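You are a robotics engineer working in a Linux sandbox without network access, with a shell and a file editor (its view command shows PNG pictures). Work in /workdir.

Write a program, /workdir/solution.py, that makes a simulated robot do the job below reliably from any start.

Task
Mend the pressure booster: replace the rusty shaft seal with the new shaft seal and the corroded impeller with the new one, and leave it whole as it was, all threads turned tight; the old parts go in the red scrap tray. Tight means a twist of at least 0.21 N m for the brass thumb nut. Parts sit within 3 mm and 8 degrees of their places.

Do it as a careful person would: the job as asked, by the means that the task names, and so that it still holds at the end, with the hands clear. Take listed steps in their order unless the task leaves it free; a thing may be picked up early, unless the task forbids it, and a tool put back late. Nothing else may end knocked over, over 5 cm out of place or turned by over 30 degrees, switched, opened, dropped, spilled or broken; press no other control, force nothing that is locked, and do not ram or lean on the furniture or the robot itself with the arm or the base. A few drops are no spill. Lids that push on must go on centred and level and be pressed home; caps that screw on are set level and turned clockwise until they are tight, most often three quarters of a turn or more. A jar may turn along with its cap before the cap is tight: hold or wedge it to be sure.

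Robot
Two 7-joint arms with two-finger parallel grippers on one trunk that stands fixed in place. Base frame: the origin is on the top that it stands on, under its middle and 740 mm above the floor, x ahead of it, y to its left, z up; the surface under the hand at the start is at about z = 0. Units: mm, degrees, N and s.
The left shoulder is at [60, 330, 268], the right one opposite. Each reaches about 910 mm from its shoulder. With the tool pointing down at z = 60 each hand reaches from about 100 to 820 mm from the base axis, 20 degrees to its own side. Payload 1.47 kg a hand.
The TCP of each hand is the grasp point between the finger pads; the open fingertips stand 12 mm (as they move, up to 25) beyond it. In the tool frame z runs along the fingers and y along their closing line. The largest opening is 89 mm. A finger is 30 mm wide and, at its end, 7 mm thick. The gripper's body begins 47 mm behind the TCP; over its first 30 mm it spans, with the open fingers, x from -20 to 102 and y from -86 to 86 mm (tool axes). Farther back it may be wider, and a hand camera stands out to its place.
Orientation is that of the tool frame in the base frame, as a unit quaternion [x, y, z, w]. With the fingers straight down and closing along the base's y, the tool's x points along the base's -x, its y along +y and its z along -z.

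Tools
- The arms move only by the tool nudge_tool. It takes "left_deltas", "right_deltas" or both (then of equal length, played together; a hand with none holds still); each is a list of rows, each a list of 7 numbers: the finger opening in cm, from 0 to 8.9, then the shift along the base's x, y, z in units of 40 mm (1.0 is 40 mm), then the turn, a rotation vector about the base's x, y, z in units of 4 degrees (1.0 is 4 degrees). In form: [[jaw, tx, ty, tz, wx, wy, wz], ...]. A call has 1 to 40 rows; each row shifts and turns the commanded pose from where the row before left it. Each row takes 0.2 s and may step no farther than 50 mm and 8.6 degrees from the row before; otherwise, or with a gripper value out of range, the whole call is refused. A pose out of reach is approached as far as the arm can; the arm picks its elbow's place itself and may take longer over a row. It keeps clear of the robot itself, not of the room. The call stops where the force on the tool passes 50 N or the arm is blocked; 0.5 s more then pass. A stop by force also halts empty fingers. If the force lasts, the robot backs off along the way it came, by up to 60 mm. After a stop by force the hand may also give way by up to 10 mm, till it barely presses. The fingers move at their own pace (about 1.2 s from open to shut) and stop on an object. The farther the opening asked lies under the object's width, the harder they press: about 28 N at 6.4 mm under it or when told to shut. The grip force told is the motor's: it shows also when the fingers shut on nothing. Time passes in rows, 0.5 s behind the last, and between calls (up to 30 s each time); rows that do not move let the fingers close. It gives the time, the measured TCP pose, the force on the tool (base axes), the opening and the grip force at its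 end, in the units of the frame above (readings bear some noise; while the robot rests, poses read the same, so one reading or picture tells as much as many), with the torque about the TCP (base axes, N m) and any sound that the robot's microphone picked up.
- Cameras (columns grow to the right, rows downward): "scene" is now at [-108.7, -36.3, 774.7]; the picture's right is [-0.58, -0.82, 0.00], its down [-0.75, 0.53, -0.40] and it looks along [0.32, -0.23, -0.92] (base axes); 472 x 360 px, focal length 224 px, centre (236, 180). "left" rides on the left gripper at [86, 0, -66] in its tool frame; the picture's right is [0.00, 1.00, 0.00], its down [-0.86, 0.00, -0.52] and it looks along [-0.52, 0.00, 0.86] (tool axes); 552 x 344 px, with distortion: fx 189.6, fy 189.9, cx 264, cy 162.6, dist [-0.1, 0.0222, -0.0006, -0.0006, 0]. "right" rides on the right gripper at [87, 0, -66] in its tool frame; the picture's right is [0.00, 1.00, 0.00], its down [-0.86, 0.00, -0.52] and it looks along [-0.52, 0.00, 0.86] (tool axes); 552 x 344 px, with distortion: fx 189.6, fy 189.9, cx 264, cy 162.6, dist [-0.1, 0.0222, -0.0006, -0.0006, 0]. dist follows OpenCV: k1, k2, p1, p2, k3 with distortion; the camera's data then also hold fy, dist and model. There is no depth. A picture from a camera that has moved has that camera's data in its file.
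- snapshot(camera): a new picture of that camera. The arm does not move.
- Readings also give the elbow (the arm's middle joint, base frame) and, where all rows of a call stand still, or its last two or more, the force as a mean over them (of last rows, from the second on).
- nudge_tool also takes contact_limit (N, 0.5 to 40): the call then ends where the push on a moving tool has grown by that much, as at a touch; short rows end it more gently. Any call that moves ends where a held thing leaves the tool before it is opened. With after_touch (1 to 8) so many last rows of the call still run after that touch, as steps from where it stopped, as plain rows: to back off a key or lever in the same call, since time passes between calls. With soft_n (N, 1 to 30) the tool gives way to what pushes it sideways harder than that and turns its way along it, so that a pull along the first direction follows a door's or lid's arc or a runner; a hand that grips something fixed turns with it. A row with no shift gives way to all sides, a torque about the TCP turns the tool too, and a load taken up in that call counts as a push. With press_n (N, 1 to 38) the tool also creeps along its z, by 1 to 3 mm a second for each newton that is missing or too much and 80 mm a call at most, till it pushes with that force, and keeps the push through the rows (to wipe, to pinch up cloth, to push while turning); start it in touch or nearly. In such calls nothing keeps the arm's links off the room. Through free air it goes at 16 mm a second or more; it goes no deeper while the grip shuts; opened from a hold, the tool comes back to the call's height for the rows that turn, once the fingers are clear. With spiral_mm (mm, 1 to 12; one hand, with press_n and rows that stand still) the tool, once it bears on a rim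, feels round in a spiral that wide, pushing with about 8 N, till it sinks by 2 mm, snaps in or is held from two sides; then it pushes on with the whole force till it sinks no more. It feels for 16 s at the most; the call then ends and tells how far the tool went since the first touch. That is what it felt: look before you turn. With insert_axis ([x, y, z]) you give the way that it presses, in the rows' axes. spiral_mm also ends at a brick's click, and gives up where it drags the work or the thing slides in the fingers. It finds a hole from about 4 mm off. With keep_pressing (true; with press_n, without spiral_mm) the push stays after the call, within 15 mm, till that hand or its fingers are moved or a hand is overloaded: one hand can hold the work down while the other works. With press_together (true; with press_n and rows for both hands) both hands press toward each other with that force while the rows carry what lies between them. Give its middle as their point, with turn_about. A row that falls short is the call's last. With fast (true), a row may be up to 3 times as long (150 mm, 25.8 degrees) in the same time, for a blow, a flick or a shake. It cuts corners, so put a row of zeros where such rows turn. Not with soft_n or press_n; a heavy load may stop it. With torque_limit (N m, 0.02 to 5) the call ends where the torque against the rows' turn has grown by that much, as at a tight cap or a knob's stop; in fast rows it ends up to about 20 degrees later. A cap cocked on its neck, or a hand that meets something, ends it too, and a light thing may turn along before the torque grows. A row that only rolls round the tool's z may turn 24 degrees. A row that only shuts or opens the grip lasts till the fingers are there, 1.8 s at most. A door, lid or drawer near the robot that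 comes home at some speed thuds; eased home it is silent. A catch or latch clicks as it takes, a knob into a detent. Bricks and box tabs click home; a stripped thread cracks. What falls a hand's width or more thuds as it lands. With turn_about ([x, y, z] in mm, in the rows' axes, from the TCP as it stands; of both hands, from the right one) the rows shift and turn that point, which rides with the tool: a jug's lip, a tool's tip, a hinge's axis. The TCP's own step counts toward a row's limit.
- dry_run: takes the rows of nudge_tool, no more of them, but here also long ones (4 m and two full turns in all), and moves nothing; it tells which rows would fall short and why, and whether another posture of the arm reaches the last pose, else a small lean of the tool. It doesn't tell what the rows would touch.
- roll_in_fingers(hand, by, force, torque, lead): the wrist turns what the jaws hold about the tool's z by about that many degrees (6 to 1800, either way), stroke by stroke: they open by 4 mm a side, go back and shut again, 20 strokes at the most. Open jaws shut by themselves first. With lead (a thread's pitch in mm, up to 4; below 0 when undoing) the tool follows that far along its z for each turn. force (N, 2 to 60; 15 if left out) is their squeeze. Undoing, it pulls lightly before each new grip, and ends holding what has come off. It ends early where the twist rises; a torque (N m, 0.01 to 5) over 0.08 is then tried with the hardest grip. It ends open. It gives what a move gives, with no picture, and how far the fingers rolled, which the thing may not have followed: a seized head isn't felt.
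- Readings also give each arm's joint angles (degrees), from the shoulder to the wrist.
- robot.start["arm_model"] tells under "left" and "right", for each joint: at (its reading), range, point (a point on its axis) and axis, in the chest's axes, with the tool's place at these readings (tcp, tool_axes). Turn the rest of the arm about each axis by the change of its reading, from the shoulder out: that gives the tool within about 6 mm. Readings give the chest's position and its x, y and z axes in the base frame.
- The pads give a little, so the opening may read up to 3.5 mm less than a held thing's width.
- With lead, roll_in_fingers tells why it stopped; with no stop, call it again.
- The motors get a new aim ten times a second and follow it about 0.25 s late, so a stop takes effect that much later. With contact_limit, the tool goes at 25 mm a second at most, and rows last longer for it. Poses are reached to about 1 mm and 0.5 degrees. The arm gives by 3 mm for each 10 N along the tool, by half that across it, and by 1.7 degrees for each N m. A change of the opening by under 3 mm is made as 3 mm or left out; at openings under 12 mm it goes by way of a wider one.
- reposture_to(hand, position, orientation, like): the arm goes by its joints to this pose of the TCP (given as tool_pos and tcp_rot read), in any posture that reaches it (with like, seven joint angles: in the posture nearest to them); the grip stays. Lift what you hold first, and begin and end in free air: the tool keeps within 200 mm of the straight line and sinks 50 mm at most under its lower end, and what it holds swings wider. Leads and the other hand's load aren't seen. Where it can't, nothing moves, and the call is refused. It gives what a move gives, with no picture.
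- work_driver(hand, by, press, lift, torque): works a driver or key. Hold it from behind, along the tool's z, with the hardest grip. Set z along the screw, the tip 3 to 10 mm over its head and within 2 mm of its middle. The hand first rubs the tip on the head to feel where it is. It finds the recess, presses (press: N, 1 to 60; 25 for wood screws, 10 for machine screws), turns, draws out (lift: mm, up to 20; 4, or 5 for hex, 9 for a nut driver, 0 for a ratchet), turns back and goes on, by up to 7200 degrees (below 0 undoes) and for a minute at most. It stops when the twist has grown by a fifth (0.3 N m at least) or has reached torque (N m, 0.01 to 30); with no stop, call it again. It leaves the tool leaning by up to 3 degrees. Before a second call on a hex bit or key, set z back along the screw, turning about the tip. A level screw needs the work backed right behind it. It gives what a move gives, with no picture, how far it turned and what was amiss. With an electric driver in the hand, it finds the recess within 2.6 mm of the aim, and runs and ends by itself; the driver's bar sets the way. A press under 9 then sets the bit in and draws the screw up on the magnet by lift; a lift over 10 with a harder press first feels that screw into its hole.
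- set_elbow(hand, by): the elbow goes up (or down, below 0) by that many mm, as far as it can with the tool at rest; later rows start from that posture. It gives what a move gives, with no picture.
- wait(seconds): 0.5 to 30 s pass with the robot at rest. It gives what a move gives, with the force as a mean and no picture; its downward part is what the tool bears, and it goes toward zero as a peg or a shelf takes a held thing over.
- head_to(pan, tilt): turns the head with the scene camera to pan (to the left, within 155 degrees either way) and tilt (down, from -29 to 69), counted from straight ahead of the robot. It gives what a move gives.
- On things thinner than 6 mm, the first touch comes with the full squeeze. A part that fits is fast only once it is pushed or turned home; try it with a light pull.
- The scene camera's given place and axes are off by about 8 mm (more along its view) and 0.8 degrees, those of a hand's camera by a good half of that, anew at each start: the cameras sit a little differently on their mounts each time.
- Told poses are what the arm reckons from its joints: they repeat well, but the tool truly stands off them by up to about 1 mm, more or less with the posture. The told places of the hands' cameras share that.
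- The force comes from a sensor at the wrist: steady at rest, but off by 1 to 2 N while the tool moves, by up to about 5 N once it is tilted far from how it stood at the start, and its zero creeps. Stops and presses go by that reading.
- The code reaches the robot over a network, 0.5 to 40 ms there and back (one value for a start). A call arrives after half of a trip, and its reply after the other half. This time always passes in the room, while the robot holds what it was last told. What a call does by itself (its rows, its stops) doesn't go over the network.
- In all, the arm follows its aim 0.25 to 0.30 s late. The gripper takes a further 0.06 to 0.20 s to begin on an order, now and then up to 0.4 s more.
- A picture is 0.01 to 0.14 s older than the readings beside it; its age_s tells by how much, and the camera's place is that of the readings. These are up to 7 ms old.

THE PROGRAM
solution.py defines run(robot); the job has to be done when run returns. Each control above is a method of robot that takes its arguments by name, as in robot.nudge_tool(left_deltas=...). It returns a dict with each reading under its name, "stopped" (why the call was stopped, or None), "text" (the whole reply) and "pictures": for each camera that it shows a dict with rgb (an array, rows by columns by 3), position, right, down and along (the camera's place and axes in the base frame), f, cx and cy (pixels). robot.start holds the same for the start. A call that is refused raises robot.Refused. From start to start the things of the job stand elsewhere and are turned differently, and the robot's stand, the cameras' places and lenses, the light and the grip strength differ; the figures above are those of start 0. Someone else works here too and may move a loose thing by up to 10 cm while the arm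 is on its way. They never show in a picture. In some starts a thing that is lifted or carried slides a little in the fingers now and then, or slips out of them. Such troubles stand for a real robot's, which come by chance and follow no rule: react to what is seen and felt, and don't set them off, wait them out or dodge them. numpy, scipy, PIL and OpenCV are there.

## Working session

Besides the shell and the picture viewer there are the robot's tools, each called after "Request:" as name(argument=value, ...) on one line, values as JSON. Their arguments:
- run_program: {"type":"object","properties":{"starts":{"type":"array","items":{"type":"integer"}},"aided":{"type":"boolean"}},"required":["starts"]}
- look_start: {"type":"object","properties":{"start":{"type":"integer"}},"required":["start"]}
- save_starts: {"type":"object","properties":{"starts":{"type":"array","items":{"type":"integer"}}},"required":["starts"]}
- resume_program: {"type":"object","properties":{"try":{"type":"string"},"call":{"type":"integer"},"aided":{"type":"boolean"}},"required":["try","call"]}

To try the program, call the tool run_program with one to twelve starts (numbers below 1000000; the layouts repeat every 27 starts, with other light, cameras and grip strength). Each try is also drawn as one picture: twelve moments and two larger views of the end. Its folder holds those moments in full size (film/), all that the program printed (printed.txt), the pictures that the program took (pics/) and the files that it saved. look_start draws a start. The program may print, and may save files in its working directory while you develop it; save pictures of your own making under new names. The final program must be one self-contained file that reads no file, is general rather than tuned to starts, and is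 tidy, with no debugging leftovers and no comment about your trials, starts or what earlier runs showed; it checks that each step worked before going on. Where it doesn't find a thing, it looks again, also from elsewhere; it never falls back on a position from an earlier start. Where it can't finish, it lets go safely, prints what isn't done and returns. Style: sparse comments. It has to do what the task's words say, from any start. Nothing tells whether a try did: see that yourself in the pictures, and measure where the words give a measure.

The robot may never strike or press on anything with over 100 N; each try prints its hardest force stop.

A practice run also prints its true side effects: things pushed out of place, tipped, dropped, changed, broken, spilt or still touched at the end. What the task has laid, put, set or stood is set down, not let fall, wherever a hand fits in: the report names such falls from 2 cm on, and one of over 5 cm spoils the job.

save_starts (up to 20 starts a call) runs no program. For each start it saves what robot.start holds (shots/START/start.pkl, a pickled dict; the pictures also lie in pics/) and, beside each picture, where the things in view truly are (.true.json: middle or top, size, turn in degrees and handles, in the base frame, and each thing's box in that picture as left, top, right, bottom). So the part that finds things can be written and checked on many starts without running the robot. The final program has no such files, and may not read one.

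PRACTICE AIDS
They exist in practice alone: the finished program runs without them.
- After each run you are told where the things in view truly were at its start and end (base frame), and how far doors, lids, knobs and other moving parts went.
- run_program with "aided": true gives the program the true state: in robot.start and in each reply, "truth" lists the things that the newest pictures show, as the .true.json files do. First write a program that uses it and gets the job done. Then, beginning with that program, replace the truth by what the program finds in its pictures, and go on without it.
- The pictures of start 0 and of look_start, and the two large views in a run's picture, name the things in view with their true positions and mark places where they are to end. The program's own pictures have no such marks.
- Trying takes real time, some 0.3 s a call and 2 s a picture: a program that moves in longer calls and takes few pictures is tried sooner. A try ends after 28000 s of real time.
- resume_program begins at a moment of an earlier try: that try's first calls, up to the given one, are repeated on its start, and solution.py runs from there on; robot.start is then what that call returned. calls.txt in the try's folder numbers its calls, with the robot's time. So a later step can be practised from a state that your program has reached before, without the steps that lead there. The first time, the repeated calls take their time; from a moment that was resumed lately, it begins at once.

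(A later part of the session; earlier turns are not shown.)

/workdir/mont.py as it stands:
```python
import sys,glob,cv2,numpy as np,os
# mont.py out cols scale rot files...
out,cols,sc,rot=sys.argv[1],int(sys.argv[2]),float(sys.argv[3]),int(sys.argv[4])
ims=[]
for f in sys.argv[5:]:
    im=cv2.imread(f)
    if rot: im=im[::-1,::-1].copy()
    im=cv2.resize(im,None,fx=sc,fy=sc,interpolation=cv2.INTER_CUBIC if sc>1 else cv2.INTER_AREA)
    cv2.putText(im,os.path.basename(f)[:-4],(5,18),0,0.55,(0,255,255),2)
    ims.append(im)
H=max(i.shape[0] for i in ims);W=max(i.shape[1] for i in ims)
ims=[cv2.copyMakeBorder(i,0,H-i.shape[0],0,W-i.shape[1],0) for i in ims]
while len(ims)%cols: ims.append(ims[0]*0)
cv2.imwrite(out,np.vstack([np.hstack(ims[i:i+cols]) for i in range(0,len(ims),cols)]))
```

Request:
run_program(starts=[54,57,58,59,62,64,69,70,71,72,73,77], aided=true)

```text
start 54: the program ran to its end; ended at 529 s after 168 calls; force stops 0; side effects: none; picture: runs/024_start54/film.png
truly, at the start (base frame, mm): new shaft seal middle [71.0, 56.0, 11.0], turned 44.0 degrees; new impeller middle [201.0, 73.0, 10.0], turned 143.0 degrees; booster casing middle [147.0, -120.0, 152.0], turned -90.0 degrees; brass thumb nut middle [210.0, -120.0, 172.0], turned -90.0 degrees; brass thumb nut middle [120.0, -65.0, 172.0], turned -90.0 degrees; brass thumb nut middle [120.0, -175.0, 172.0], turned -90.0 degrees; pump scrap top [160.0, -513.0, 4.0], turned -91.0 degrees; booster leaflet middle [438.0, 147.0, 133.0], turned -81.0 degrees; blue nozzle strip middle [478.0, -200.0, 8.0], turned -92.0 degrees
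truly, at the end (base frame, mm): 
While taking the nuts off: the nut slipped out of the fingers.
While taking the nuts off: the fingers did not get the nut.
While taking the nuts off: the fingers did not get the nut.
While taking the nuts off: the fingers did not get the nut.
Not done: taking the nuts off and all that follows it.

start 57: the program crashed; ended at 214 s after 75 calls; force stops 0; side effects: pump nut1 is still touched; picture: runs/024_start57/film.png
truly, at the start (base frame, mm): new shaft seal middle [259.0, -124.0, 11.0], turned -175.0 degrees; new impeller middle [103.0, -147.0, 10.0], turned 134.0 degrees; booster casing middle [103.0, 170.0, 152.0], turned 90.0 degrees; brass thumb nut middle [40.0, 170.0, 172.0], turned 90.0 degrees; brass thumb nut middle [130.0, 115.0, 172.0], turned 90.0 degrees; brass thumb nut middle [130.0, 225.0, 172.0], turned 90.0 degrees; pump scrap top [11.0, 494.0, 4.0], turned 88.0 degrees
truly, at the end (base frame, mm): new shaft seal middle [259.0, -124.0, 11.0], turned -175.0 degrees; new impeller middle [103.0, -147.0, 10.0], turned 134.0 degrees; booster casing middle [103.0, 170.0, 152.0], turned 90.0 degrees; brass thumb nut middle [187.0, -9.0, 8.0], turned 1.0 degrees; brass thumb nut middle [131.0, 116.0, 351.0], turned -4.0 degrees
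While taking the nuts off: there is no room to put the nut.
Traceback (most recent call last):
  File "solution.py", line 987, in run
    step()
    ~~~~^^
  File "solution.py", line 959, in <lambda>
    yield 'taking the nuts off', lambda: self.unscrew(nut, stud)
                                         ~~~~~~~~~~~~^^^^^^^^^^^
  File "solution.py", line 911, in unscrew
    return self.set_down(nut, self.free_spots(nut))
           ~~~~~~~~~~~~~^^^^^^^^^^^^^^^^^^^^^^^^^^^
  File "solution.py", line 805, in set_down
    pose, grasp = self.carry(part, spots)
                  ~~~~~~~~~~^^^^^^^^^^^^^
  File "solution.py", line 788, in carry
    raise Failed(f'there is no room to put the {part.name}')
<run_path>.Failed: there is no room to put the nut

During handling of the above exception, another exception occurred:

Traceback (most recent call last):
  File "solution.py", line 1050, in run
    try: _run(spy)
         ~~~~^^^^^
  File "solution.py", line 991, in run
    job.let_go()
    ~~~~~~~~~~^^
  File "solution.py", line 951, in let_go
    self.set_down(arm.held, self.free_spots(arm.held))
    ~~~~~~~~~~~~~^^^^^^^^^^^^^^^^^^^^^^^^^^^^^^^^^^^^^
  File "solution.py", line 805, in set_down
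    pose, grasp = self.carry(part, spots)
                  ~~~~~~~~~~^^^^^^^^^^^^^
  File "solution.py", line 788, in carry
    raise Failed(f'there is no room to put the {part.name}')
<run_path>.Failed: there is no room to put the nut

start 58: the program crashed; ended at 250 s after 107 calls; force stops 0; side effects: pump nut1 is still touched; picture: runs/024_start58/film.png
truly, at the start (base frame, mm): new shaft seal middle [126.0, -145.0, 11.0], turned 91.0 degrees; new impeller middle [136.0, -61.0, 10.0], turned 30.0 degrees; booster casing middle [153.0, 120.0, 152.0], turned 90.0 degrees; brass thumb nut middle [90.0, 120.0, 172.0], turned 90.0 degrees; brass thumb nut middle [180.0, 65.0, 172.0], turned 90.0 degrees; brass thumb nut middle [180.0, 175.0, 172.0], turned 90.0 degrees; pump scrap top [241.0, 492.0, 4.0], turned 121.0 degrees
truly, at the end (base frame, mm): new shaft seal middle [126.0, -145.0, 11.0], turned 91.0 degrees; new impeller middle [136.0, -61.0, 10.0], turned 30.0 degrees; booster casing middle [153.0, 120.0, 152.0], turned 90.0 degrees; brass thumb nut middle [244.0, -99.0, 8.0], turned 6.0 degrees; brass thumb nut middle [38.0, -150.0, 351.0], turned 32.0 degrees; pump scrap top [241.0, 492.0, 4.0], turned 121.0 degrees; booster leaflet middle [-186.0, -122.0, 133.0], turned 86.0 degrees
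While taking the nuts off: there is no room to put the nut.
Traceback (most recent call last):
  File "solution.py", line 987, in run
    step()
    ~~~~^^
  File "solution.py", line 959, in <lambda>
    yield 'taking the nuts off', lambda: self.unscrew(nut, stud)
                                         ~~~~~~~~~~~~^^^^^^^^^^^
  File "solution.py", line 911, in unscrew
    return self.set_down(nut, self.free_spots(nut))
           ~~~~~~~~~~~~~^^^^^^^^^^^^^^^^^^^^^^^^^^^
  File "solution.py", line 805, in set_down
    pose, grasp = self.carry(part, spots)
                  ~~~~~~~~~~^^^^^^^^^^^^^
  File "solution.py", line 788, in carry
    raise Failed(f'there is no room to put the {part.name}')
<run_path>.Failed: there is no room to put the nut

During handling of the above exception, another exception occurred:

Traceback (most recent call last):
  File "solution.py", line 1050, in run
    try: _run(spy)
         ~~~~^^^^^
  File "solution.py", line 991, in run
    job.let_go()
    ~~~~~~~~~~^^
  File "solution.py", line 951, in let_go
    self.set_down(arm.held, self.free_spots(arm.held))
    ~~~~~~~~~~~~~^^^^^^^^^^^^^^^^^^^^^^^^^^^^^^^^^^^^^
  File "solution.py", line 805, in set_down
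    pose, grasp = self.carry(part, spots)
                  ~~~~~~~~~~^^^^^^^^^^^^^
  File "solution.py", line 788, in carry
    raise Failed(f'there is no room to put the {part.name}')
<run_path>.Failed: there is no room to put the nut

start 59: the program crashed; ended at 635 s after 273 calls; force stops 0; side effects: pump casing is still touched; picture: runs/024_start59/film.png
truly, at the start (base frame, mm): new impeller middle [274.0, 341.0, 10.0], turned -9.0 degrees; booster casing middle [147.0, 180.0, 152.0], turned -90.0 degrees; brass thumb nut middle [210.0, 180.0, 172.0], turned -90.0 degrees; brass thumb nut middle [120.0, 235.0, 172.0], turned -90.0 degrees; brass thumb nut middle [120.0, 125.0, 172.0], turned -90.0 degrees; pump scrap top [208.0, -179.0, 4.0], turned -93.0 degrees; booster leaflet middle [465.0, 414.0, 133.0], turned -89.0 degrees; blue float middle [378.0, -40.0, 21.0], turned -79.0 degrees
truly, at the end (base frame, mm): new impeller middle [148.0, 180.0, 149.0], turned -87.0 degrees; booster casing middle [217.0, 548.0, 41.0], turned 14.0 degrees; brass thumb nut middle [314.0, 165.0, 8.0], turned 168.0 degrees; brass thumb nut middle [193.0, 21.0, 8.0], turned -14.0 degrees; brass thumb nut middle [298.0, 81.0, 8.0], turned -157.0 degrees; rusty shaft seal middle [153.0, -173.0, 15.0], turned -34.0 degrees; corroded impeller middle [238.0, -177.0, 14.0], turned -20.0 degrees; pump scrap top [208.0, -179.0, 4.0], turned -93.0 degrees; booster leaflet middle [465.0, 414.0, 133.0], turned -89.0 degrees
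While putting the casing back: the casing did not go on.
Traceback (most recent call last):
  File "solution.py", line 987, in run
    step()
    ~~~~^^
  File "solution.py", line 966, in <lambda>
    yield 'putting the casing back', lambda: self.fit(self.casing, self.seat(CASING_SEAT), STUD_TOP, 8)
                                             ~~~~~~~~^^^^^^^^^^^^^^^^^^^^^^^^^^^^^^^^^^^^^^^^^^^^^^^^^^
  File "solution.py", line 848, in fit
    self.insert(part, grasp, tip - seat[2], force)
    ~~~~~~~~~~~^^^^^^^^^^^^^^^^^^^^^^^^^^^^^^^^^^^
  File "solution.py", line 828, in insert
    raise Failed(f'the {part.name} did not go on')
<run_path>.Failed: the casing did not go on

During handling of the above exception, another exception occurred:

Traceback (most recent call last):
  File "solution.py", line 1050, in run
    try: _run(spy)
         ~~~~^^^^^
  File "solution.py", line 991, in run
    job.let_go()
    ~~~~~~~~~~^^
  File "solution.py", line 951, in let_go
    self.set_down(arm.held, self.free_spots(arm.held))
    ~~~~~~~~~~~~~^^^^^^^^^^^^^^^^^^^^^^^^^^^^^^^^^^^^^
  File "solution.py", line 809, in set_down
    raise Failed(f'the {part.name} did not come down on its place')
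<run_path>.Failed: the casing did not come down on its place

start 62: the program ran to its end; ended at 869 s after 392 calls; force stops 0; side effects: none; picture: runs/024_start62/film.png
truly, at the start (base frame, mm): new shaft seal middle [275.0, 150.0, 11.0], turned -173.0 degrees; new impeller middle [240.0, 325.0, 10.0], turned -26.0 degrees; booster casing middle [147.0, 80.0, 152.0], turned -90.0 degrees; brass thumb nut middle [210.0, 80.0, 172.0], turned -90.0 degrees; brass thumb nut middle [120.0, 135.0, 172.0], turned -90.0 degrees; brass thumb nut middle [120.0, 25.0, 172.0], turned -90.0 degrees; pump scrap top [178.0, -149.0, 4.0], turned -78.0 degrees; blue nozzle strip middle [478.0, 0.0, 8.0], turned -92.0 degrees; blue float middle [378.0, -140.0, 21.0], turned -79.0 degrees; booster leaflet middle [443.0, 337.0, 133.0], turned -95.0 degrees
truly, at the end (base frame, mm): booster casing middle [146.0, 80.0, 152.0], turned -90.0 degrees; brass thumb nut middle [210.0, 80.0, 172.0], turned -176.0 degrees; brass thumb nut middle [120.0, 135.0, 172.0], turned 162.0 degrees; brass thumb nut middle [120.0, 25.0, 172.0], turned 158.0 degrees; rusty shaft seal middle [225.0, -138.0, 15.0], turned -25.0 degrees; corroded impeller middle [140.0, -155.0, 14.0], turned -10.0 degrees; pump scrap top [178.0, -149.0, 4.0], turned -78.0 degrees; booster leaflet middle [443.0, 337.0, 133.0], turned -95.0 degrees
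The pressure booster is mended.

start 64: the program ran to its end; ended at 1006 s after 426 calls; force stops 0; side effects: none; picture: runs/024_start64/film.png
truly, at the start (base frame, mm): new impeller middle [185.0, 225.0, 10.0], turned 136.0 degrees; booster casing middle [147.0, -120.0, 152.0], turned -90.0 degrees; brass thumb nut middle [210.0, -120.0, 172.0], turned -90.0 degrees; brass thumb nut middle [120.0, -65.0, 172.0], turned -90.0 degrees; brass thumb nut middle [120.0, -175.0, 172.0], turned -90.0 degrees; booster leaflet middle [415.0, 142.0, 133.0], turned -79.0 degrees; blue float middle [378.0, -340.0, 21.0], turned -79.0 degrees; blue nozzle strip middle [478.0, -200.0, 8.0], turned -92.0 degrees
truly, at the end (base frame, mm): new impeller middle [148.0, -120.0, 149.0], turned 92.0 degrees; booster casing middle [146.0, -120.0, 152.0], turned -90.0 degrees; brass thumb nut middle [210.0, -120.0, 172.0], turned 161.0 degrees; brass thumb nut middle [120.0, -65.0, 172.0], turned -179.0 degrees; brass thumb nut middle [120.0, -175.0, 172.0], turned 173.0 degrees; rusty shaft seal middle [110.0, -510.0, 15.0], turned 151.0 degrees; corroded impeller middle [24.0, -523.0, 14.0], turned 90.0 degrees; pump scrap top [58.0, -512.0, 4.0], turned -90.0 degrees
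While putting the casing back: the casing did not go on.
The pressure booster is mended.

start 69: the program crashed; ended at 130 s after 65 calls; force stops 0; side effects: pump nut0 is still touched; picture: runs/024_start69/film.png
truly, at the start (base frame, mm): new shaft seal middle [270.0, -75.0, 11.0], turned 172.0 degrees; new impeller middle [184.0, -273.0, 10.0], turned 67.0 degrees; booster casing middle [153.0, -80.0, 152.0], turned 90.0 degrees; brass thumb nut middle [90.0, -80.0, 172.0], turned 90.0 degrees; brass thumb nut middle [180.0, -135.0, 172.0], turned 90.0 degrees; brass thumb nut middle [180.0, -25.0, 172.0], turned 90.0 degrees; pump scrap top [144.0, 152.0, 4.0], turned 99.0 degrees
truly, at the end (base frame, mm): new shaft seal middle [270.0, -75.0, 11.0], turned 172.0 degrees; new impeller middle [184.0, -273.0, 10.0], turned 67.0 degrees; booster casing middle [153.0, -80.0, 152.0], turned 90.0 degrees; brass thumb nut middle [90.0, -81.0, 351.0], turned -29.0 degrees; brass thumb nut middle [180.0, -135.0, 172.0], turned 90.0 degrees; brass thumb nut middle [180.0, -25.0, 172.0], turned 90.0 degrees; pump scrap top [144.0, 152.0, 4.0], turned 99.0 degrees; red scrap tray middle [144.0, 152.0, 14.0], turned 99.0 degrees; booster leaflet middle [-152.0, -325.0, 133.0], turned 86.0 degrees; blue float middle [-78.0, 140.0, 21.0], turned 101.0 degrees
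While taking the nuts off: there is no room to put the nut.
Traceback (most recent call last):
  File "solution.py", line 987, in run
    step()
    ~~~~^^
  File "solution.py", line 959, in <lambda>
    yield 'taking the nuts off', lambda: self.unscrew(nut, stud)
                                         ~~~~~~~~~~~~^^^^^^^^^^^
  File "solution.py", line 911, in unscrew
    return self.set_down(nut, self.free_spots(nut))
           ~~~~~~~~~~~~~^^^^^^^^^^^^^^^^^^^^^^^^^^^
  File "solution.py", line 805, in set_down
    pose, grasp = self.carry(part, spots)
                  ~~~~~~~~~~^^^^^^^^^^^^^
  File "solution.py", line 788, in carry
    raise Failed(f'there is no room to put the {part.name}')
<run_path>.Failed: there is no room to put the nut

During handling of the above exception, another exception occurred:

Traceback (most recent call last):
  File "solution.py", line 1050, in run
    try: _run(spy)
         ~~~~^^^^^
  File "solution.py", line 991, in run
    job.let_go()
    ~~~~~~~~~~^^
  File "solution.py", line 951, in let_go
    self.set_down(arm.held, self.free_spots(arm.held))
    ~~~~~~~~~~~~~^^^^^^^^^^^^^^^^^^^^^^^^^^^^^^^^^^^^^
  File "solution.py", line 805, in set_down
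    pose, grasp = self.carry(part, spots)
                  ~~~~~~~~~~^^^^^^^^^^^^^
  File "solution.py", line 788, in carry
    raise Failed(f'there is no room to put the {part.name}')
<run_path>.Failed: there is no room to put the nut

start 70: the program ran to its end; ended at 540 s after 234 calls; force stops 0; side effects: none; picture: runs/024_start70/film.png
truly, at the start (base frame, mm): new shaft seal middle [73.0, -57.0, 11.0], turned -86.0 degrees; new impeller middle [179.0, 31.0, 10.0], turned -69.0 degrees; booster casing middle [97.0, -170.0, 152.0], turned -90.0 degrees; brass thumb nut middle [160.0, -170.0, 172.0], turned -90.0 degrees; brass thumb nut middle [70.0, -115.0, 172.0], turned -90.0 degrees; brass thumb nut middle [70.0, -225.0, 172.0], turned -90.0 degrees; pump scrap top [-8.0, -553.0, 4.0], turned -82.0 degrees; booster leaflet middle [386.0, 64.0, 133.0], turned -93.0 degrees; blue float middle [328.0, -390.0, 21.0], turned -79.0 degrees; blue nozzle strip middle [428.0, -250.0, 8.0], turned -92.0 degrees; grey nozzle strip middle [328.0, -670.0, 8.0], turned -76.0 degrees
truly, at the end (base frame, mm): new shaft seal middle [73.0, -57.0, 11.0], turned -86.0 degrees; new impeller middle [179.0, 31.0, 10.0], turned -69.0 degrees; booster casing middle [419.0, -514.0, 40.0], turned 150.0 degrees; brass thumb nut middle [313.0, -225.0, 8.0], turned 131.0 degrees; brass thumb nut middle [112.0, 125.0, 8.0], turned 145.0 degrees; brass thumb nut middle [277.0, -300.0, 8.0], turned 37.0 degrees; rusty shaft seal middle [98.0, -170.0, 128.0], turned -90.0 degrees; corroded impeller middle [238.0, -517.0, 10.0], turned 130.0 degrees; pump scrap top [-8.0, -553.0, 4.0], turned -82.0 degrees; blue float middle [328.0, -390.0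, 21.0], turned -79.0 degrees; grey nozzle strip middle [328.0, -670.0, 8.0], turned -76.0 degrees; red scrap tray middle [-8.0, -553.0, 14.0], turned -82.0 degrees
While scrapping the corroded impeller: the corroded impeller did not come down on its place.
While scrapping the corroded impeller: the corroded impeller did not come down on its place.
While scrapping the corroded impeller: the corroded impeller did not come down on its place.
While scrapping the corroded impeller: the corroded impeller did not come down on its place.
Not done: scrapping the corroded impeller and all that follows it.

start 71: the program ran to its end; ended at 667 s after 309 calls; force stops 0; side effects: none; picture: runs/024_start71/film.png
truly, at the start (base frame, mm): new shaft seal middle [30.0, 189.0, 11.0], turned 41.0 degrees; new impeller middle [254.0, 325.0, 10.0], turned -59.0 degrees; booster casing middle [147.0, 180.0, 152.0], turned -90.0 degrees; brass thumb nut middle [210.0, 180.0, 172.0], turned -90.0 degrees; brass thumb nut middle [120.0, 235.0, 172.0], turned -90.0 degrees; brass thumb nut middle [120.0, 125.0, 172.0], turned -90.0 degrees; pump scrap top [218.0, -162.0, 4.0], turned -118.0 degrees; booster leaflet middle [451.0, 416.0, 133.0], turned -84.0 degrees; blue float middle [378.0, -40.0, 21.0], turned -79.0 degrees
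truly, at the end (base frame, mm): booster casing middle [138.0, 185.0, 182.0], turned -82.0 degrees; brass thumb nut middle [315.0, 165.0, 8.0], turned 168.0 degrees; brass thumb nut middle [300.0, 80.0, 8.0], turned 118.0 degrees; brass thumb nut middle [245.0, 10.0, 8.0], turned -176.0 degrees; rusty shaft seal middle [182.0, -143.0, 15.0], turned -65.0 degrees; corroded impeller middle [260.0, -179.0, 14.0], turned -50.0 degrees; pump scrap top [218.0, -162.0, 4.0], turned -118.0 degrees
While fitting the new seal: the arm stopped (left hand): the arm was blocked; the commanded pose is now the measured one.
While putting the casing back: the casing sits 15 mm too high.
While putting the casing back: the fingers met something at the casing.
While putting the casing back: the fingers met something at the casing.
While putting the casing back: the fingers met something at the casing.
Not done: putting the casing back and all that follows it.

start 72: the program ran to its end; ended at 577 s after 243 calls; force stops 0; side effects: none; picture: runs/024_start72/film.png
truly, at the start (base frame, mm): new shaft seal middle [198.0, 363.0, 11.0], turned 67.0 degrees; new impeller middle [293.0, 111.0, 10.0], turned -3.0 degrees; booster casing middle [147.0, 180.0, 152.0], turned -90.0 degrees; brass thumb nut middle [210.0, 180.0, 172.0], turned -90.0 degrees; brass thumb nut middle [120.0, 235.0, 172.0], turned -90.0 degrees; brass thumb nut middle [120.0, 125.0, 172.0], turned -90.0 degrees; pump scrap top [231.0, -182.0, 4.0], turned -77.0 degrees; booster leaflet middle [360.0, 529.0, 133.0], turned -88.0 degrees; blue float middle [378.0, -40.0, 21.0], turned -79.0 degrees; blue nozzle strip middle [478.0, 100.0, 8.0], turned -92.0 degrees
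truly, at the end (base frame, mm): new impeller middle [293.0, 111.0, 10.0], turned -3.0 degrees; booster casing middle [118.0, 590.0, 40.0], turned 44.0 degrees; brass thumb nut middle [159.0, 19.0, 8.0], turned 157.0 degrees; brass thumb nut middle [319.0, 225.0, 8.0], turned 149.0 degrees; brass thumb nut middle [243.0, 10.0, 8.0], turned -176.0 degrees; rusty shaft seal middle [148.0, 180.0, 128.0], turned -90.0 degrees; corroded impeller middle [429.0, -157.0, 10.0], turned -50.0 degrees; pump scrap top [231.0, -182.0, 4.0], turned -77.0 degrees; blue float middle [378.0, -40.0, 21.0], turned -79.0 degrees; grey nozzle strip middle [378.0, -320.0, 8.0], turned -76.0 degrees; red scrap tray middle [231.0, -182.0, 14.0], turned -77.0 degrees; blue nozzle strip middle [478.0, 100.0, 8.0], turned -92.0 degrees
While scrapping the corroded impeller: the corroded impeller did not come down on its place.
While scrapping the corroded impeller: the corroded impeller did not come down on its place.
While scrapping the corroded impeller: the corroded impeller did not come down on its place.
While scrapping the corroded impeller: the corroded impeller did not come down on its place.
Not done: scrapping the corroded impeller and all that follows it.

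start 73: the program ran to its end; ended at 488 s after 231 calls; force stops 0; side effects: none; picture: runs/024_start73/film.png
truly, at the start (base frame, mm): new shaft seal middle [302.0, 122.0, 11.0], turned 171.0 degrees; new impeller middle [172.0, 384.0, 10.0], turned 177.0 degrees; booster casing middle [147.0, 180.0, 152.0], turned -90.0 degrees; brass thumb nut middle [210.0, 180.0, 172.0], turned -90.0 degrees; brass thumb nut middle [120.0, 235.0, 172.0], turned -90.0 degrees; brass thumb nut middle [120.0, 125.0, 172.0], turned -90.0 degrees; pump scrap top [101.0, -183.0, 4.0], turned -96.0 degrees; blue float middle [378.0, -40.0, 21.0], turned -79.0 degrees; booster leaflet middle [354.0, 494.0, 133.0], turned -83.0 degrees; blue nozzle strip middle [478.0, 100.0, 8.0], turned -92.0 degrees
truly, at the end (base frame, mm): new shaft seal middle [302.0, 122.0, 11.0], turned 171.0 degrees; new impeller middle [172.0, 384.0, 10.0], turned 177.0 degrees; booster casing middle [65.0, 573.0, 40.0], turned 54.0 degrees; brass thumb nut middle [154.0, 15.0, 8.0], turned 157.0 degrees; brass thumb nut middle [238.0, 21.0, 8.0], turned 83.0 degrees; brass thumb nut middle [359.0, 200.0, 8.0], turned -156.0 degrees; rusty shaft seal middle [148.0, 180.0, 128.0], turned -90.0 degrees; corroded impeller middle [269.0, -80.0, 10.0], turned -60.0 degrees; pump scrap top [101.0, -183.0, 4.0], turned -96.0 degrees; blue float middle [378.0, -40.0, 21.0], turned -79.0 degrees; red scrap tray middle [101.0, -183.0, 14.0], turned -96.0 degrees; grey nozzle strip middle [378.0, -320.0, 8.0], turned -76.0 degrees
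While scrapping the corroded impeller: there is no room to put the corroded impeller.
While scrapping the corroded impeller: there is no room to put the corroded impeller.
While scrapping the corroded impeller: the fingers did not get the corroded impeller.
While scrapping the corroded impeller: there is no room to put the corroded impeller.
Not done: scrapping the corroded impeller and all that follows it.

start 77: the program ran to its end; ended at 1005 s after 444 calls; force stops 0; side effects: none; picture: runs/024_start77/film.png
truly, at the start (base frame, mm): new shaft seal middle [217.0, 296.0, 11.0], turned 81.0 degrees; new impeller middle [97.0, 479.0, 10.0], turned -10.0 degrees; booster casing middle [147.0, 180.0, 152.0], turned -90.0 degrees; brass thumb nut middle [210.0, 180.0, 172.0], turned -90.0 degrees; brass thumb nut middle [120.0, 235.0, 172.0], turned -90.0 degrees; brass thumb nut middle [120.0, 125.0, 172.0], turned -90.0 degrees; pump scrap top [192.0, -95.0, 4.0], turned -95.0 degrees; booster leaflet middle [470.0, 435.0, 133.0], turned -91.0 degrees
truly, at the end (base frame, mm): booster casing middle [146.0, 180.0, 152.0], turned -90.0 degrees; brass thumb nut middle [210.0, 180.0, 172.0], turned 149.0 degrees; brass thumb nut middle [120.0, 235.0, 172.0], turned 93.0 degrees; brass thumb nut middle [120.0, 125.0, 172.0], turned 164.0 degrees; rusty shaft seal middle [146.0, -90.0, 15.0], turned -45.0 degrees; corroded impeller middle [230.0, -98.0, 14.0], turned -30.0 degrees; pump scrap top [192.0, -95.0, 4.0], turned -95.0 degrees; booster leaflet middle [470.0, 435.0, 133.0], turned -91.0 degrees
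The pressure booster is mended.
```

```bash
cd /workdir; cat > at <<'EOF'
#!/bin/sh
# at run k before after [width]: log round the k-th PRINT
n=$(awk -v k=$2 '/^[0-9]+ /{n=$1} /^PRINT/{if(++c==k){print n; exit}}' /workdir/runs/$1/log.txt)
/workdir/lg $1 $((n-$3)) $((n+$4)) ${5:-170}
EOF
chmod +x at; ./at 024_start54 1 4 3; echo; ./at 024_start58 1 38 0 | grep -v swing_to | grep -v "#" | tail -n 14; echo; ./at 024_start70 1 5 0; echo;  ./at 024_start72 1 4 0; echo; ./at 024_start73 1 4 0 260
```

```text
100 unscrew.rise 297.8 [119.2 -176.2 369.1] F [0.4 0.2 -0.7] Tz 0.01 gap 25.6
 # nut [119 -176 352] -179 0
 > free_spots casing [353.6 -184.7] [208.6 225.3] [323.6 -224.7] [283.6 -274.7]
 > free_spots nut [273.6 -304.7] [273.6 -354.7] [183.6 190.3] [253.6 175.3]
101 unscrew.set_down.carry.hover.swing_to 300.4 [184.1 190.3 368.4] F [0.0 0.1 -0.6] Tz 0.00 gap 25.6
 # nut [184 190 351] -169 0
103 unscrew.set_down.slide.look SNAP
 > slide nut -1.8 0.0
104 unscrew.set_down 303.5 [183.9 189.5 41.5] F [0.3 -0.1 0.1] Tz 0.01 gap 0.0 STOP11 the held thing left the tool
PRINT While taking the nuts off: the nut slipped out of the fingers.
105 let_go 304.9 [183.7 189.8 41.9] F [0.2 0.1 -0.1] Tz 0.00 gap 32.0
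106 let_go.rise 308.0 [184.0 189.3 368.5] F [0.3 0.1 -0.2] Tz 0.00 gap 32.0
107 unscrew 309.3 [183.9 189.3 368.4] F [0.4 0.0 -0.1] Tz 0.00 gap 36.0

75 unscrew.rise 214.8 [180.7 65.1 369.5] F [-0.2 -0.2 -0.5] Tz 0.01 gap 25.7
 > free_spots casing [242.1 -239.7] [72.1 620.3] [-177.9 475.3] [242.1 -289.7]
 > free_spots nut [-17.9 125.3] [-67.9 155.3] [37.1 -149.7] [-2.9 -179.7]
77 unscrew.set_down.carry.hover.can_go DRY ['left hand would fall short: row 1 2 3 4 5 6 7 (row 1: the arm would meet the other arm; short by 45.0 mm and 0.0 degrees; ano
79 unscrew.set_down.carry.hover.can_go DRY ['left hand would fall short: row 1 2 3 4 5 6 7 (row 1: the arm would meet the other arm; short by 51.0 mm and 0.0 degrees; ano
81 unscrew.set_down.carry.hover.can_go DRY ['left hand would fall short: row 1 2 3 4 5 6 7 (row 1: the arm would meet the other arm; short by 37.0 mm and 0.0 degrees; ano
83 unscrew.set_down.carry.hover.can_go DRY ['left hand would fall short: row 1 2 3 4 5 6 7 (row 1: the arm would meet the other arm; short by 24.0 mm and 0.0 degrees; ano
85 unscrew.set_down.carry.hover.can_go DRY ['left hand would fall short: row 1 2 3 4 5 6 7 (row 1: the arm would meet the other arm; short by 19.0 mm and 0.0 degrees; ano
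87 unscrew.set_down.carry.hover.can_go DRY ['left hand would fall short: row 2 3 4 5 6 7 (row 2: the arm would meet the other arm; short by 44.0 mm and 0.0 degrees; anoth
89 unscrew.set_down.carry.hover.can_go DRY ['left hand would fall short: row 2 3 4 5 6 7 (row 2: the arm would meet the other arm; short by 54.0 mm and 0.0 degrees; anoth
91 unscrew.set_down.carry.hover.can_go DRY ['left hand would fall short: row 1 2 3 4 5 6 7 (row 1: the arm would meet the other arm; short by 19.0 mm and 0.0 degrees; ano
PRINT While taking the nuts off: there is no room to put the nut.
 > free_spots casing [242.1 -239.7] [72.1 620.3] [-177.9 475.3] [242.1 -289.7]
 > free_spots nut [-17.9 125.3] [-67.9 155.3] [37.1 -149.7] [-2.9 -179.7]

148 pick.rise 402.2 [95.2 -171.1 369.0] F [-0.1 0.2 -1.5] Tz 0.01 gap 20.1
 # corroded impeller [95 -170 345] -88 1
149 scrap.set_down.carry.hover.swing_to 406.7 [-56.3 -560.1 369.5] F [0.0 0.3 -1.2] Tz 0.01 gap 20.1
 # corroded impeller [-56 -561 345] 30 0
151 scrap.set_down.slide.look SNAP
 > slide corroded impeller 1.3 0.5
152 scrap.set_down 409.5 [-55.9 -560.3 68.4] F [-0.1 0.3 -1.1] Tz 0.01 gap 20.1
 # corroded impeller [-56 -561 44] 30 1
153 set_down.touch 411.2 [-56.6 -560.2 61.8] F [-0.4 0.3 -0.3] Tz 0.02 gap 20.1 STOP6 touch; the commanded pose now lies on the row's line as far along as the tool got
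 # corroded impeller [-57 -561 38] 30 1
PRINT While scrapping the corroded impeller: the corroded impeller did not come down on its place.

157 scrap.set_down.carry.hover.swing_to 442.6 [170.9 -189.0 368.9] F [-0.3 0.6 -1.4] Tz 0.00 gap 20.0
 # corroded impeller [172 -189 346] -10 0
159 scrap.set_down.slide.look SNAP
 # rusty shaft seal [148 180 128] -90 0
 > slide corroded impeller -1.7 -0.3
160 scrap.set_down 445.5 [170.7 -188.5 68.4] F [-0.1 0.5 -1.1] Tz 0.01 gap 20.0
 # corroded impeller [172 -189 45] -10 0
161 set_down.touch 447.7 [170.9 -189.1 61.3] F [-0.2 0.6 -1.5] Tz 0.00 gap 20.0 STOP8 touch; the commanded pose now lies on the row's line as far along as the tool got
 # corroded impeller [172 -190 38] -10 0
PRINT While scrapping the corroded impeller: the corroded impeller did not come down on its place.

150 scrap.set_down.carry.hover.swing_to reposture_to REFUSED it found no way there; nothing moved
151 scrap.set_down.carry.hover.swing_to reposture_to REFUSED it found no way there; nothing moved
152 scrap.set_down.carry.hover.swing_to reposture_to REFUSED it found no way there; nothing moved
153 scrap.set_down.carry.hover.swing_to reposture_to REFUSED it found no way there; nothing moved
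154 scrap.set_down.carry.hover.swing_to reposture_to REFUSED it found no way there; nothing moved
PRINT While scrapping the corroded impeller: there is no room to put the corroded impeller.
 > free_spots corroded impeller [269.1 -80.5] [294.1 -130.5] [284.1 -180.5] [259.1 -315.5]
```

```bash
cd /workdir && for s in 70 72 73; do grep "search [0-9]* 560" runs/024_start$s/log.txt | cut -c1-200; done; grep "# brass" runs/024_start54/log.txt | tail -n 4; ./at 024_start59 1 22 0 200 | grep -v "swing_to\|SNAP" 
```

```text
    > search 10 560 1.82 [-18.7, -556.4, 0.0, 6.0] 1.21 [-30.7, -553.4, 0.0, 4.0] 0.93 [-42.7, -580.4, 0.0, 95.0]
    > search 10 560 1.20 [211.4, -175.7, 0.0, 102.0] 1.00 [214.4, -211.7, 0.0, 104.0] 0.96 [208.4, -208.7, 0.0, 93.0]
    > search 15 560 1.37 [208.4, -181.7, 0.0, 11.0] 1.00 [214.4, -211.7, 0.0, 104.0] 0.96 [208.4, -208.7, 0.0, 93.0]
    > search 10 560 1.55 [93.1, -188.5, 0.0, 0.0] 1.00 [63.1, -182.5, 0.0, 177.0] 0.88 [75.1, -212.5, 0.0, 85.0]
        # brass thumb nut [120, -175, 179] -179 0
        # brass thumb nut [120, -175, 195] -179 1
        # brass thumb nut [119, -176, 352] -179 0
        # brass thumb nut [184, 190, 351] -169 0
245 fetch.pick 551.1 [217.5 549.8 136.7] F [-0.1 -0.6 -0.2] Tz 0.00 gap 51.6
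 > search 1 130 1.84 [217.7 553.3 0.0 105.0] 1.05 [230.8 578.9 0.0 78.0] 0.91 [248.3 555.8 0.0 2.0]
 > see casing True [217.5 553.5 0.0 105.0]
247 pick.settle 552.9 [217.3 553.4 113.9] F [0.3 -0.3 -0.3] Tz 0.00 gap 51.6
248 fetch.pick 555.2 [218.1 553.8 82.0] F [0.5 0.1 0.0] Tz 0.00 gap 51.6
249 pick.grip 556.7 [218.2 553.6 81.9] F [0.6 0.0 0.1] Tz -0.06 gap 38.4
 # booster casing [218 552 40] 16 0
251 fetch.pick 557.7 [216.3 552.8 88.4] F [-0.1 -0.1 -4.3] Tz 0.00 gap 38.0
 # booster casing [216 551 47] 19 0
252 pick.rise 560.4 [217.0 553.2 371.1] F [0.4 -0.1 -4.2] Tz -0.01 gap 38.0
 # booster casing [217 551 329] 19 0
 # booster casing [146 181 327] -85 0
255 fit.insert 564.5 [148.1 181.4 291.4] F [0.2 -0.2 -4.2] Tz 0.00 gap 38.0
 # booster casing [147 182 250] -85 0
 > slide casing -0.5 -2.3
257 insert.settle 565.6 [148.5 180.6 268.9] F [0.3 0.2 -4.1] Tz 0.00 gap 38.0
 # booster casing [147 181 227] -83 0
258 insert.settle 566.4 [147.4 180.7 269.6] F [0.5 0.1 -4.0] Tz 0.00 gap 38.0
 # booster casing [146 181 228] -83 0
259 insert.touch 568.4 [147.5 180.7 261.7] F [0.1 0.4 -2.7] Tz -0.02 gap 38.0 STOP7 touch; the commanded pose now lies on the row's line as far along as the tool got
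 # booster casing [146 181 220] -83 0
260 insert.press 582.5 [150.4 184.5 255.2] F [0.5 -0.1 -1.5] Tz 0.00 gap 38.0 the left tool went since the first touch: [3.0 4.0 -6.4] STOP3 it sank and bears again or is held from two sides
 # booster casing [149 184 217] -86 5
261 fit.insert 583.6 [148.1 181.2 269.4] F [0.5 0.0 -4.4] Tz 0.00 gap 38.0
 # booster casing [147 181 231] -83 5
262 insert.touch 585.6 [148.7 180.6 263.1] F [0.4 0.0 -4.2] Tz 0.01 gap 38.0 STOP7 touch; the commanded pose now lies on the row's line as far along as the tool got
 # booster casing [147 181 225] -83 2
263 insert.press 602.9 [148.9 182.0 256.4] F [-1.9 1.2 4.0] Tz 0.05 gap 38.0 the left tool went since the first touch: [0.6 1.4 -1.9]
 # booster casing [147 183 220] -84 0
264 fit.insert 604.0 [147.9 180.3 266.4] F [0.3 -0.3 -4.5] Tz 0.00 gap 38.0
 # booster casing [145 182 230] -83 0
265 insert.touch 606.3 [148.5 180.6 256.5] F [0.4 0.0 -2.7] Tz 0.02 gap 38.0 STOP9 touch; the commanded pose now lies on the row's line as far along as the tool got
 # booster casing [146 182 220] -83 0
266 insert.press 623.5 [149.9 179.7 256.3] F [-0.6 1.6 5.6] Tz -0.10 gap 38.0 the left tool went since the first touch: [1.4 -0.8 0.0]
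 # booster casing [147 181 220] -83 0
267 fit.insert 624.6 [146.9 181.1 266.4] F [0.6 -0.1 -4.0] Tz 0.00 gap 38.0
 # booster casing [144 183 230] -83 0
PRINT While putting the casing back: the casing did not go on.
```

View /workdir/runs/024_start54/film.png

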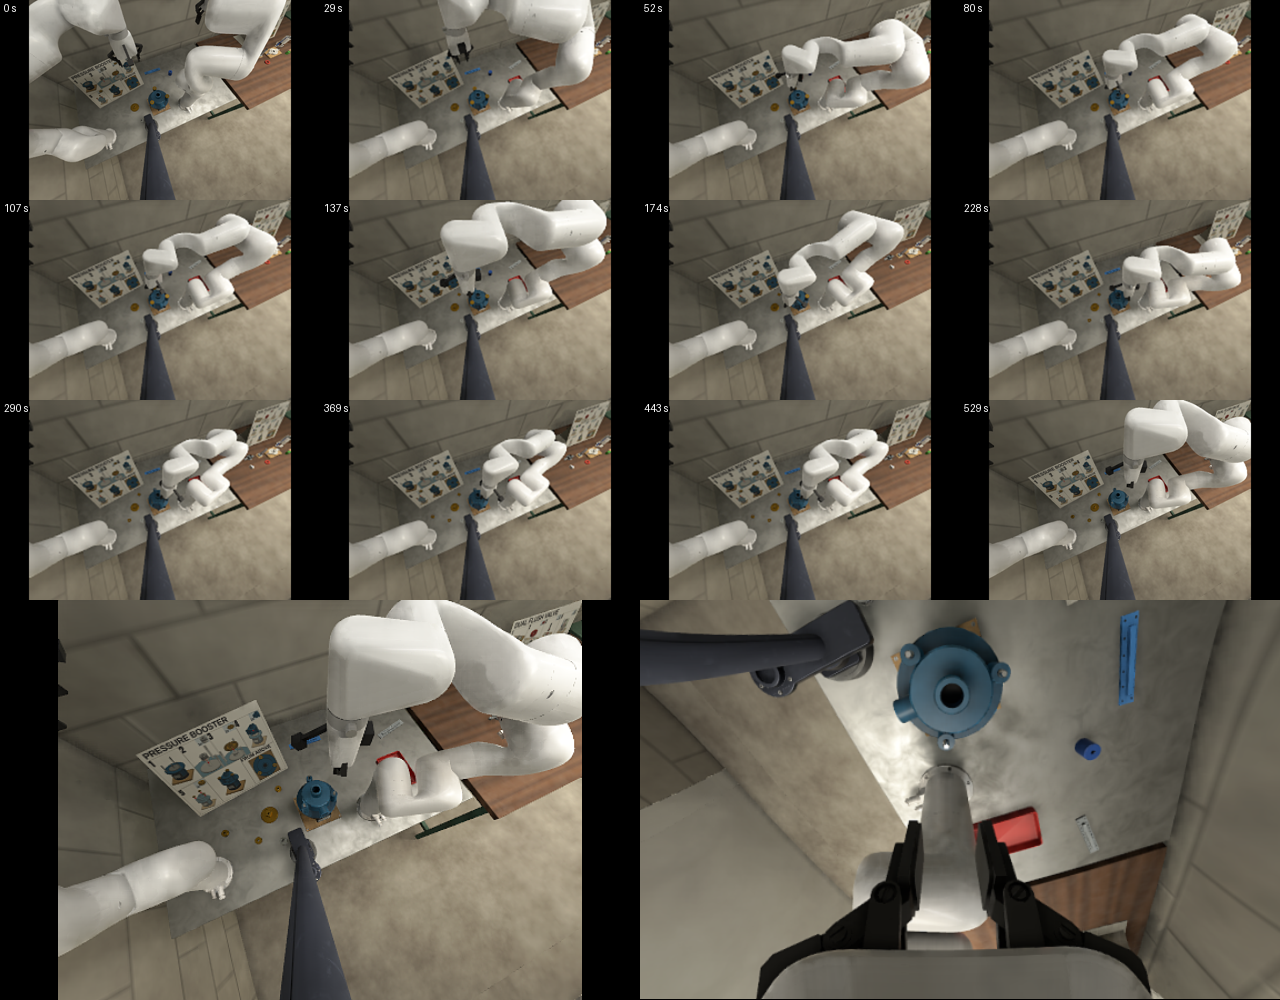

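```bash
cd /workdir && ./at 024_start71 1 6 14 200 | grep -v "SNAP"; echo; ./at 024_start64 1 18 0 | grep "casing\|grip" | head -n 12; echo; grep -h "tighten\|press_home.touch" runs/024_start77/log.txt | sed -E 's/, / /g; s/F \[[^]]*\]//; s/screw_on.//; s/q7 -?[0-9]+//' | cut -c1-100
```

```text
170 scrap.set_down 443.1 [182.3 -142.8 65.4] F [0.0 -0.1 0.1] Tz 0.01 gap 26.5
 # rusty shaft seal [184 -144 47] -64 0
171 set_down.touch 448.4 [179.8 -142.4 33.5] F [-0.1 -0.3 0.4] Tz 0.01 gap 26.5 STOP24 touch; the commanded pose now lies on the row's line as far along as the tool got
 # rusty shaft seal [182 -144 15] -65 0
172 set_down.release 449.5 [179.9 -142.4 33.4] F [0.0 -0.2 0.1] Tz 0.01 gap 38.7
 # rusty shaft seal [182 -143 15] -65 0
173 set_down.rise 452.7 [179.3 -142.5 369.4] F [-0.1 0.0 -0.3] Tz 0.01 gap 38.7
174 fetch.pick 453.5 [179.3 -142.5 369.4] F [-0.2 -0.1 -0.2] Tz 0.00 gap 38.7
 > approach new seal False None
 > free_spots new seal [378.2 111.3] [378.2 61.3] [303.2 241.3] [68.2 546.3]
175 put_aside.pick 454.4 [179.3 -142.5 369.3] F [0.1 -0.1 -0.2] Tz 0.01 gap 38.7
176 fit.fetch.put_aside.pick.approach.hover.swing_to 458.2 [20.3 136.4 463.1] F [-0.5 0.1 -0.6] Tz -0.01 gap 38.7 the left wrist leant on something up to 29 N stopped (left hand): the arm was blocked
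PRINT While fitting the new seal: the arm stopped (left hand): the arm was blocked.
177 let_go 459.2 [20.3 136.4 463.0] F [0.0 0.0 -0.4] Tz 0.01 gap 46.8
178 fetch.pick 460.1 [20.3 136.4 463.0] F [0.1 0.0 -0.5] Tz 0.01 gap 38.7
 > approach new seal False ((180) 32)
 > free_spots new seal [378.2 111.3] [378.2 61.3] [303.2 241.3] [68.2 546.3]
179 put_aside.pick 461.1 [20.3 136.4 463.0] F [-0.1 0.0 -0.2] Tz 0.00 gap 38.7
180 fit.fetch.put_aside.pick.approach.hover.swing_to 463.9 [-189.1 185.1 366.1] F [0.3 0.1 0.0] Tz 0.00 gap 38.7
 > approach new seal True ((180) 32)
182 put_aside.pick 466.7 [-14.9 187.0 88.8] F [-0.7 0.3 -0.1] Tz -0.01 gap 38.7
 > search 1 130 1.77 [32.5 190.1 0.0 0.0] 1.37 [158.8 195.1 0.0 -1.0] 1.23 [-13.1 303.2 0.0 -1.0]
 > see new seal True [32.2 190.4 0.0 -0.0]
184 pick.settle 467.8 [10.2 190.0 53.3] F [0.0 0.1 -0.1] Tz 0.01 gap 38.7
185 put_aside.pick 469.6 [22.2 191.1 33.1] F [0.0 -0.3 -0.3] Tz 0.04 gap 38.7
186 pick.grip 470.9 [22.2 191.0 33.0] F [0.1 0.0 0.1] Tz 0.03 gap 26.8
 # new shaft seal [30 191 11] 40 0
188 put_aside.pick 472.1 [22.2 189.8 42.1] F [-0.1 0.0 -0.4] Tz 0.02 gap 26.8
 # new shaft seal [30 190 20] 39 0
189 pick.rise 475.5 [-180.8 190.3 365.9] F [0.3 0.6 -0.2] Tz -0.03 gap 26.8
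 # new shaft seal [-173 190 344] 39 0
190 fit.fetch.put_aside.set_down.carry.hover.swing_to reposture_to REFUSED it found no way there; nothing moved

240 pick.grip 524.2 [278.2 -437.9 81.4] F [0.4 0.0 0.5] Tz 0.00 gap 38.7
 # booster casing [279 -437 48] -179 0
 # booster casing [279 -438 327] -173 1
 # booster casing [147 -119 327] -84 1
 # booster casing [148 -119 249] -84 2
 > slide casing 1.1 -1.1
 # booster casing [147 -120 228] -83 2
 # booster casing [148 -119 230] -83 1
 # booster casing [147 -119 221] -83 0
 # booster casing [150 -116 219] -87 3
 # booster casing [148 -118 229] -84 0
 # booster casing [148 -119 220] -83 0

226 fit.press_home.touch.move 525.0 [148.9 180.2 165.0]  Tz 0.00 gap 14.0  stopped in row 11 (left h
271 fit.press_home.touch.move 595.0 [148.0 180.7 184.5]  Tz 0.00 gap 13.6  stopped in row 12 (left h
297 fit.press_home.touch.move 643.2 [149.1 180.5 217.6]  Tz 0.00 gap 14.0  stopped in row 11 (left h
330 tighten.swivel.move 729.7 [210.1 180.3 190.4]  Tz 0.00 gap 25.6 
331 tighten.move 733.0 [210.8 180.5 190.6]  Tz -0.06 gap 25.6  stopped in row 14 (left hand): the to
332 tighten.move 734.1 [210.7 180.4 190.6]  Tz 0.12 gap 26.0 
333 tighten.move 735.3 [210.8 180.5 190.5]  Tz 0.18 gap 26.0 
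334 tighten.move 736.4 [210.8 180.5 190.4]  Tz 0.28 gap 26.0 
335 tighten.move 737.6 [210.8 180.5 190.4]  Tz 0.42 gap 26.0 
336 tighten.move 738.5 [210.8 180.5 190.4]  Tz 0.01 gap 36.0 
340 press_home.touch.move 744.8 [211.5 180.2 204.7]  Tz 0.00 gap 14.0  stopped in row 12 (left hand)
386 tighten.swivel.move 880.4 [124.8 235.3 192.7]  Tz -0.01 gap 27.6 
387 tighten.move 886.2 [122.4 232.1 192.7]  Tz -0.01 gap 26.0  stopped in row 16 (left hand): the to
388 tighten.move 887.4 [122.3 232.0 192.7]  Tz 0.07 gap 26.0 
389 tighten.move 888.5 [122.1 231.8 192.7]  Tz 0.08 gap 26.0 
390 tighten.move 889.7 [122.0 231.7 192.7]  Tz 0.00 gap 26.0 
391 tighten.move 890.8 [121.6 231.6 192.6]  Tz 0.29 gap 26.0 
392 tighten.move 892.0 [121.5 231.5 192.5]  Tz 0.35 gap 26.0 
393 tighten.move 893.1 [121.5 231.5 192.5]  Tz -0.02 gap 36.4 
397 press_home.touch.move 898.9 [120.4 237.5 206.6]  Tz -0.02 gap 14.4  stopped in row 12 (left hand
430 tighten.swivel.move 983.5 [119.8 125.1 191.2]  Tz 0.02 gap 26.0 
431 tighten.move 986.7 [120.2 125.1 190.9]  Tz -0.06 gap 25.6  stopped in row 14 (left hand): the to
432 tighten.move 987.8 [120.2 125.0 190.9]  Tz 0.07 gap 25.6 
433 tighten.move 989.0 [120.1 124.9 190.8]  Tz 0.18 gap 26.0 
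434 tighten.move 990.1 [120.1 124.8 190.7]  Tz 0.21 gap 26.0 
435 tighten.move 991.3 [120.2 124.9 190.7]  Tz 0.26 gap 26.0 
436 tighten.move 992.4 [120.2 124.9 190.7]  Tz 0.36 gap 26.0 
437 tighten.move 993.6 [120.1 124.6 190.6]  Tz -0.02 gap 36.0 
441 press_home.touch.move 1000.0 [120.3 125.5 204.6]  Tz -0.01 gap 14.0  stopped in row 13 (left han
```

```bash
cd /workdir && ls runs/024_start71/film; grep -h "leant" runs/02[34]*/log.txt | cut -c1-200; ./lg 024_start71 189 196 | grep -v "#" | cut -c1-150; python3 mont.py v/a.png 3 1 0 runs/024_start71/pics/000_scene.png $(ls runs/024_start71/film/* | sed -n '7,11p')
```

```text
00_0s.png
01_30s.png
02_64s.png
03_100s.png
04_128s.png
05_164s.png
06_207s.png
07_267s.png
08_343s.png
09_450s.png
10_556s.png
11_667s.png
176 fit.fetch.put_aside.pick.approach.hover.swing_to 458.2 [20.3, 136.4, 463.1] F [-0.5, 0.1, -0.6] Tz -0.01 gap 38.7 q7 0 the left wrist leant on something, up to 29 N stopped (left hand): the arm wa
189 pick.rise 475.5 [-180.8 190.3 365.9] F [0.3 0.6 -0.2] Tz -0.03 gap 26.8
190 fit.fetch.put_aside.set_down.carry.hover.swing_to reposture_to REFUSED it found no way there; nothing moved
191 fit.fetch.put_aside.set_down.carry.hover.swing_to reposture_to REFUSED it found no way there; nothing moved
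192 fit.fetch.put_aside.set_down.carry.hover.swing_to reposture_to REFUSED it found no way there; nothing moved
193 fit.fetch.put_aside.set_down.carry.hover.swing_to 480.0 [303.4 316.0 365.5] F [-0.1 -0.2 0.0] Tz 0.03 gap 26.8
195 fit.fetch.put_aside.set_down.slide.look SNAP
 > slide new seal -1.3 -0.0
196 put_aside.set_down 483.3 [375.0 121.0 48.5] F [-0.2 0.0 -0.3] Tz 0.03 gap 26.8
```

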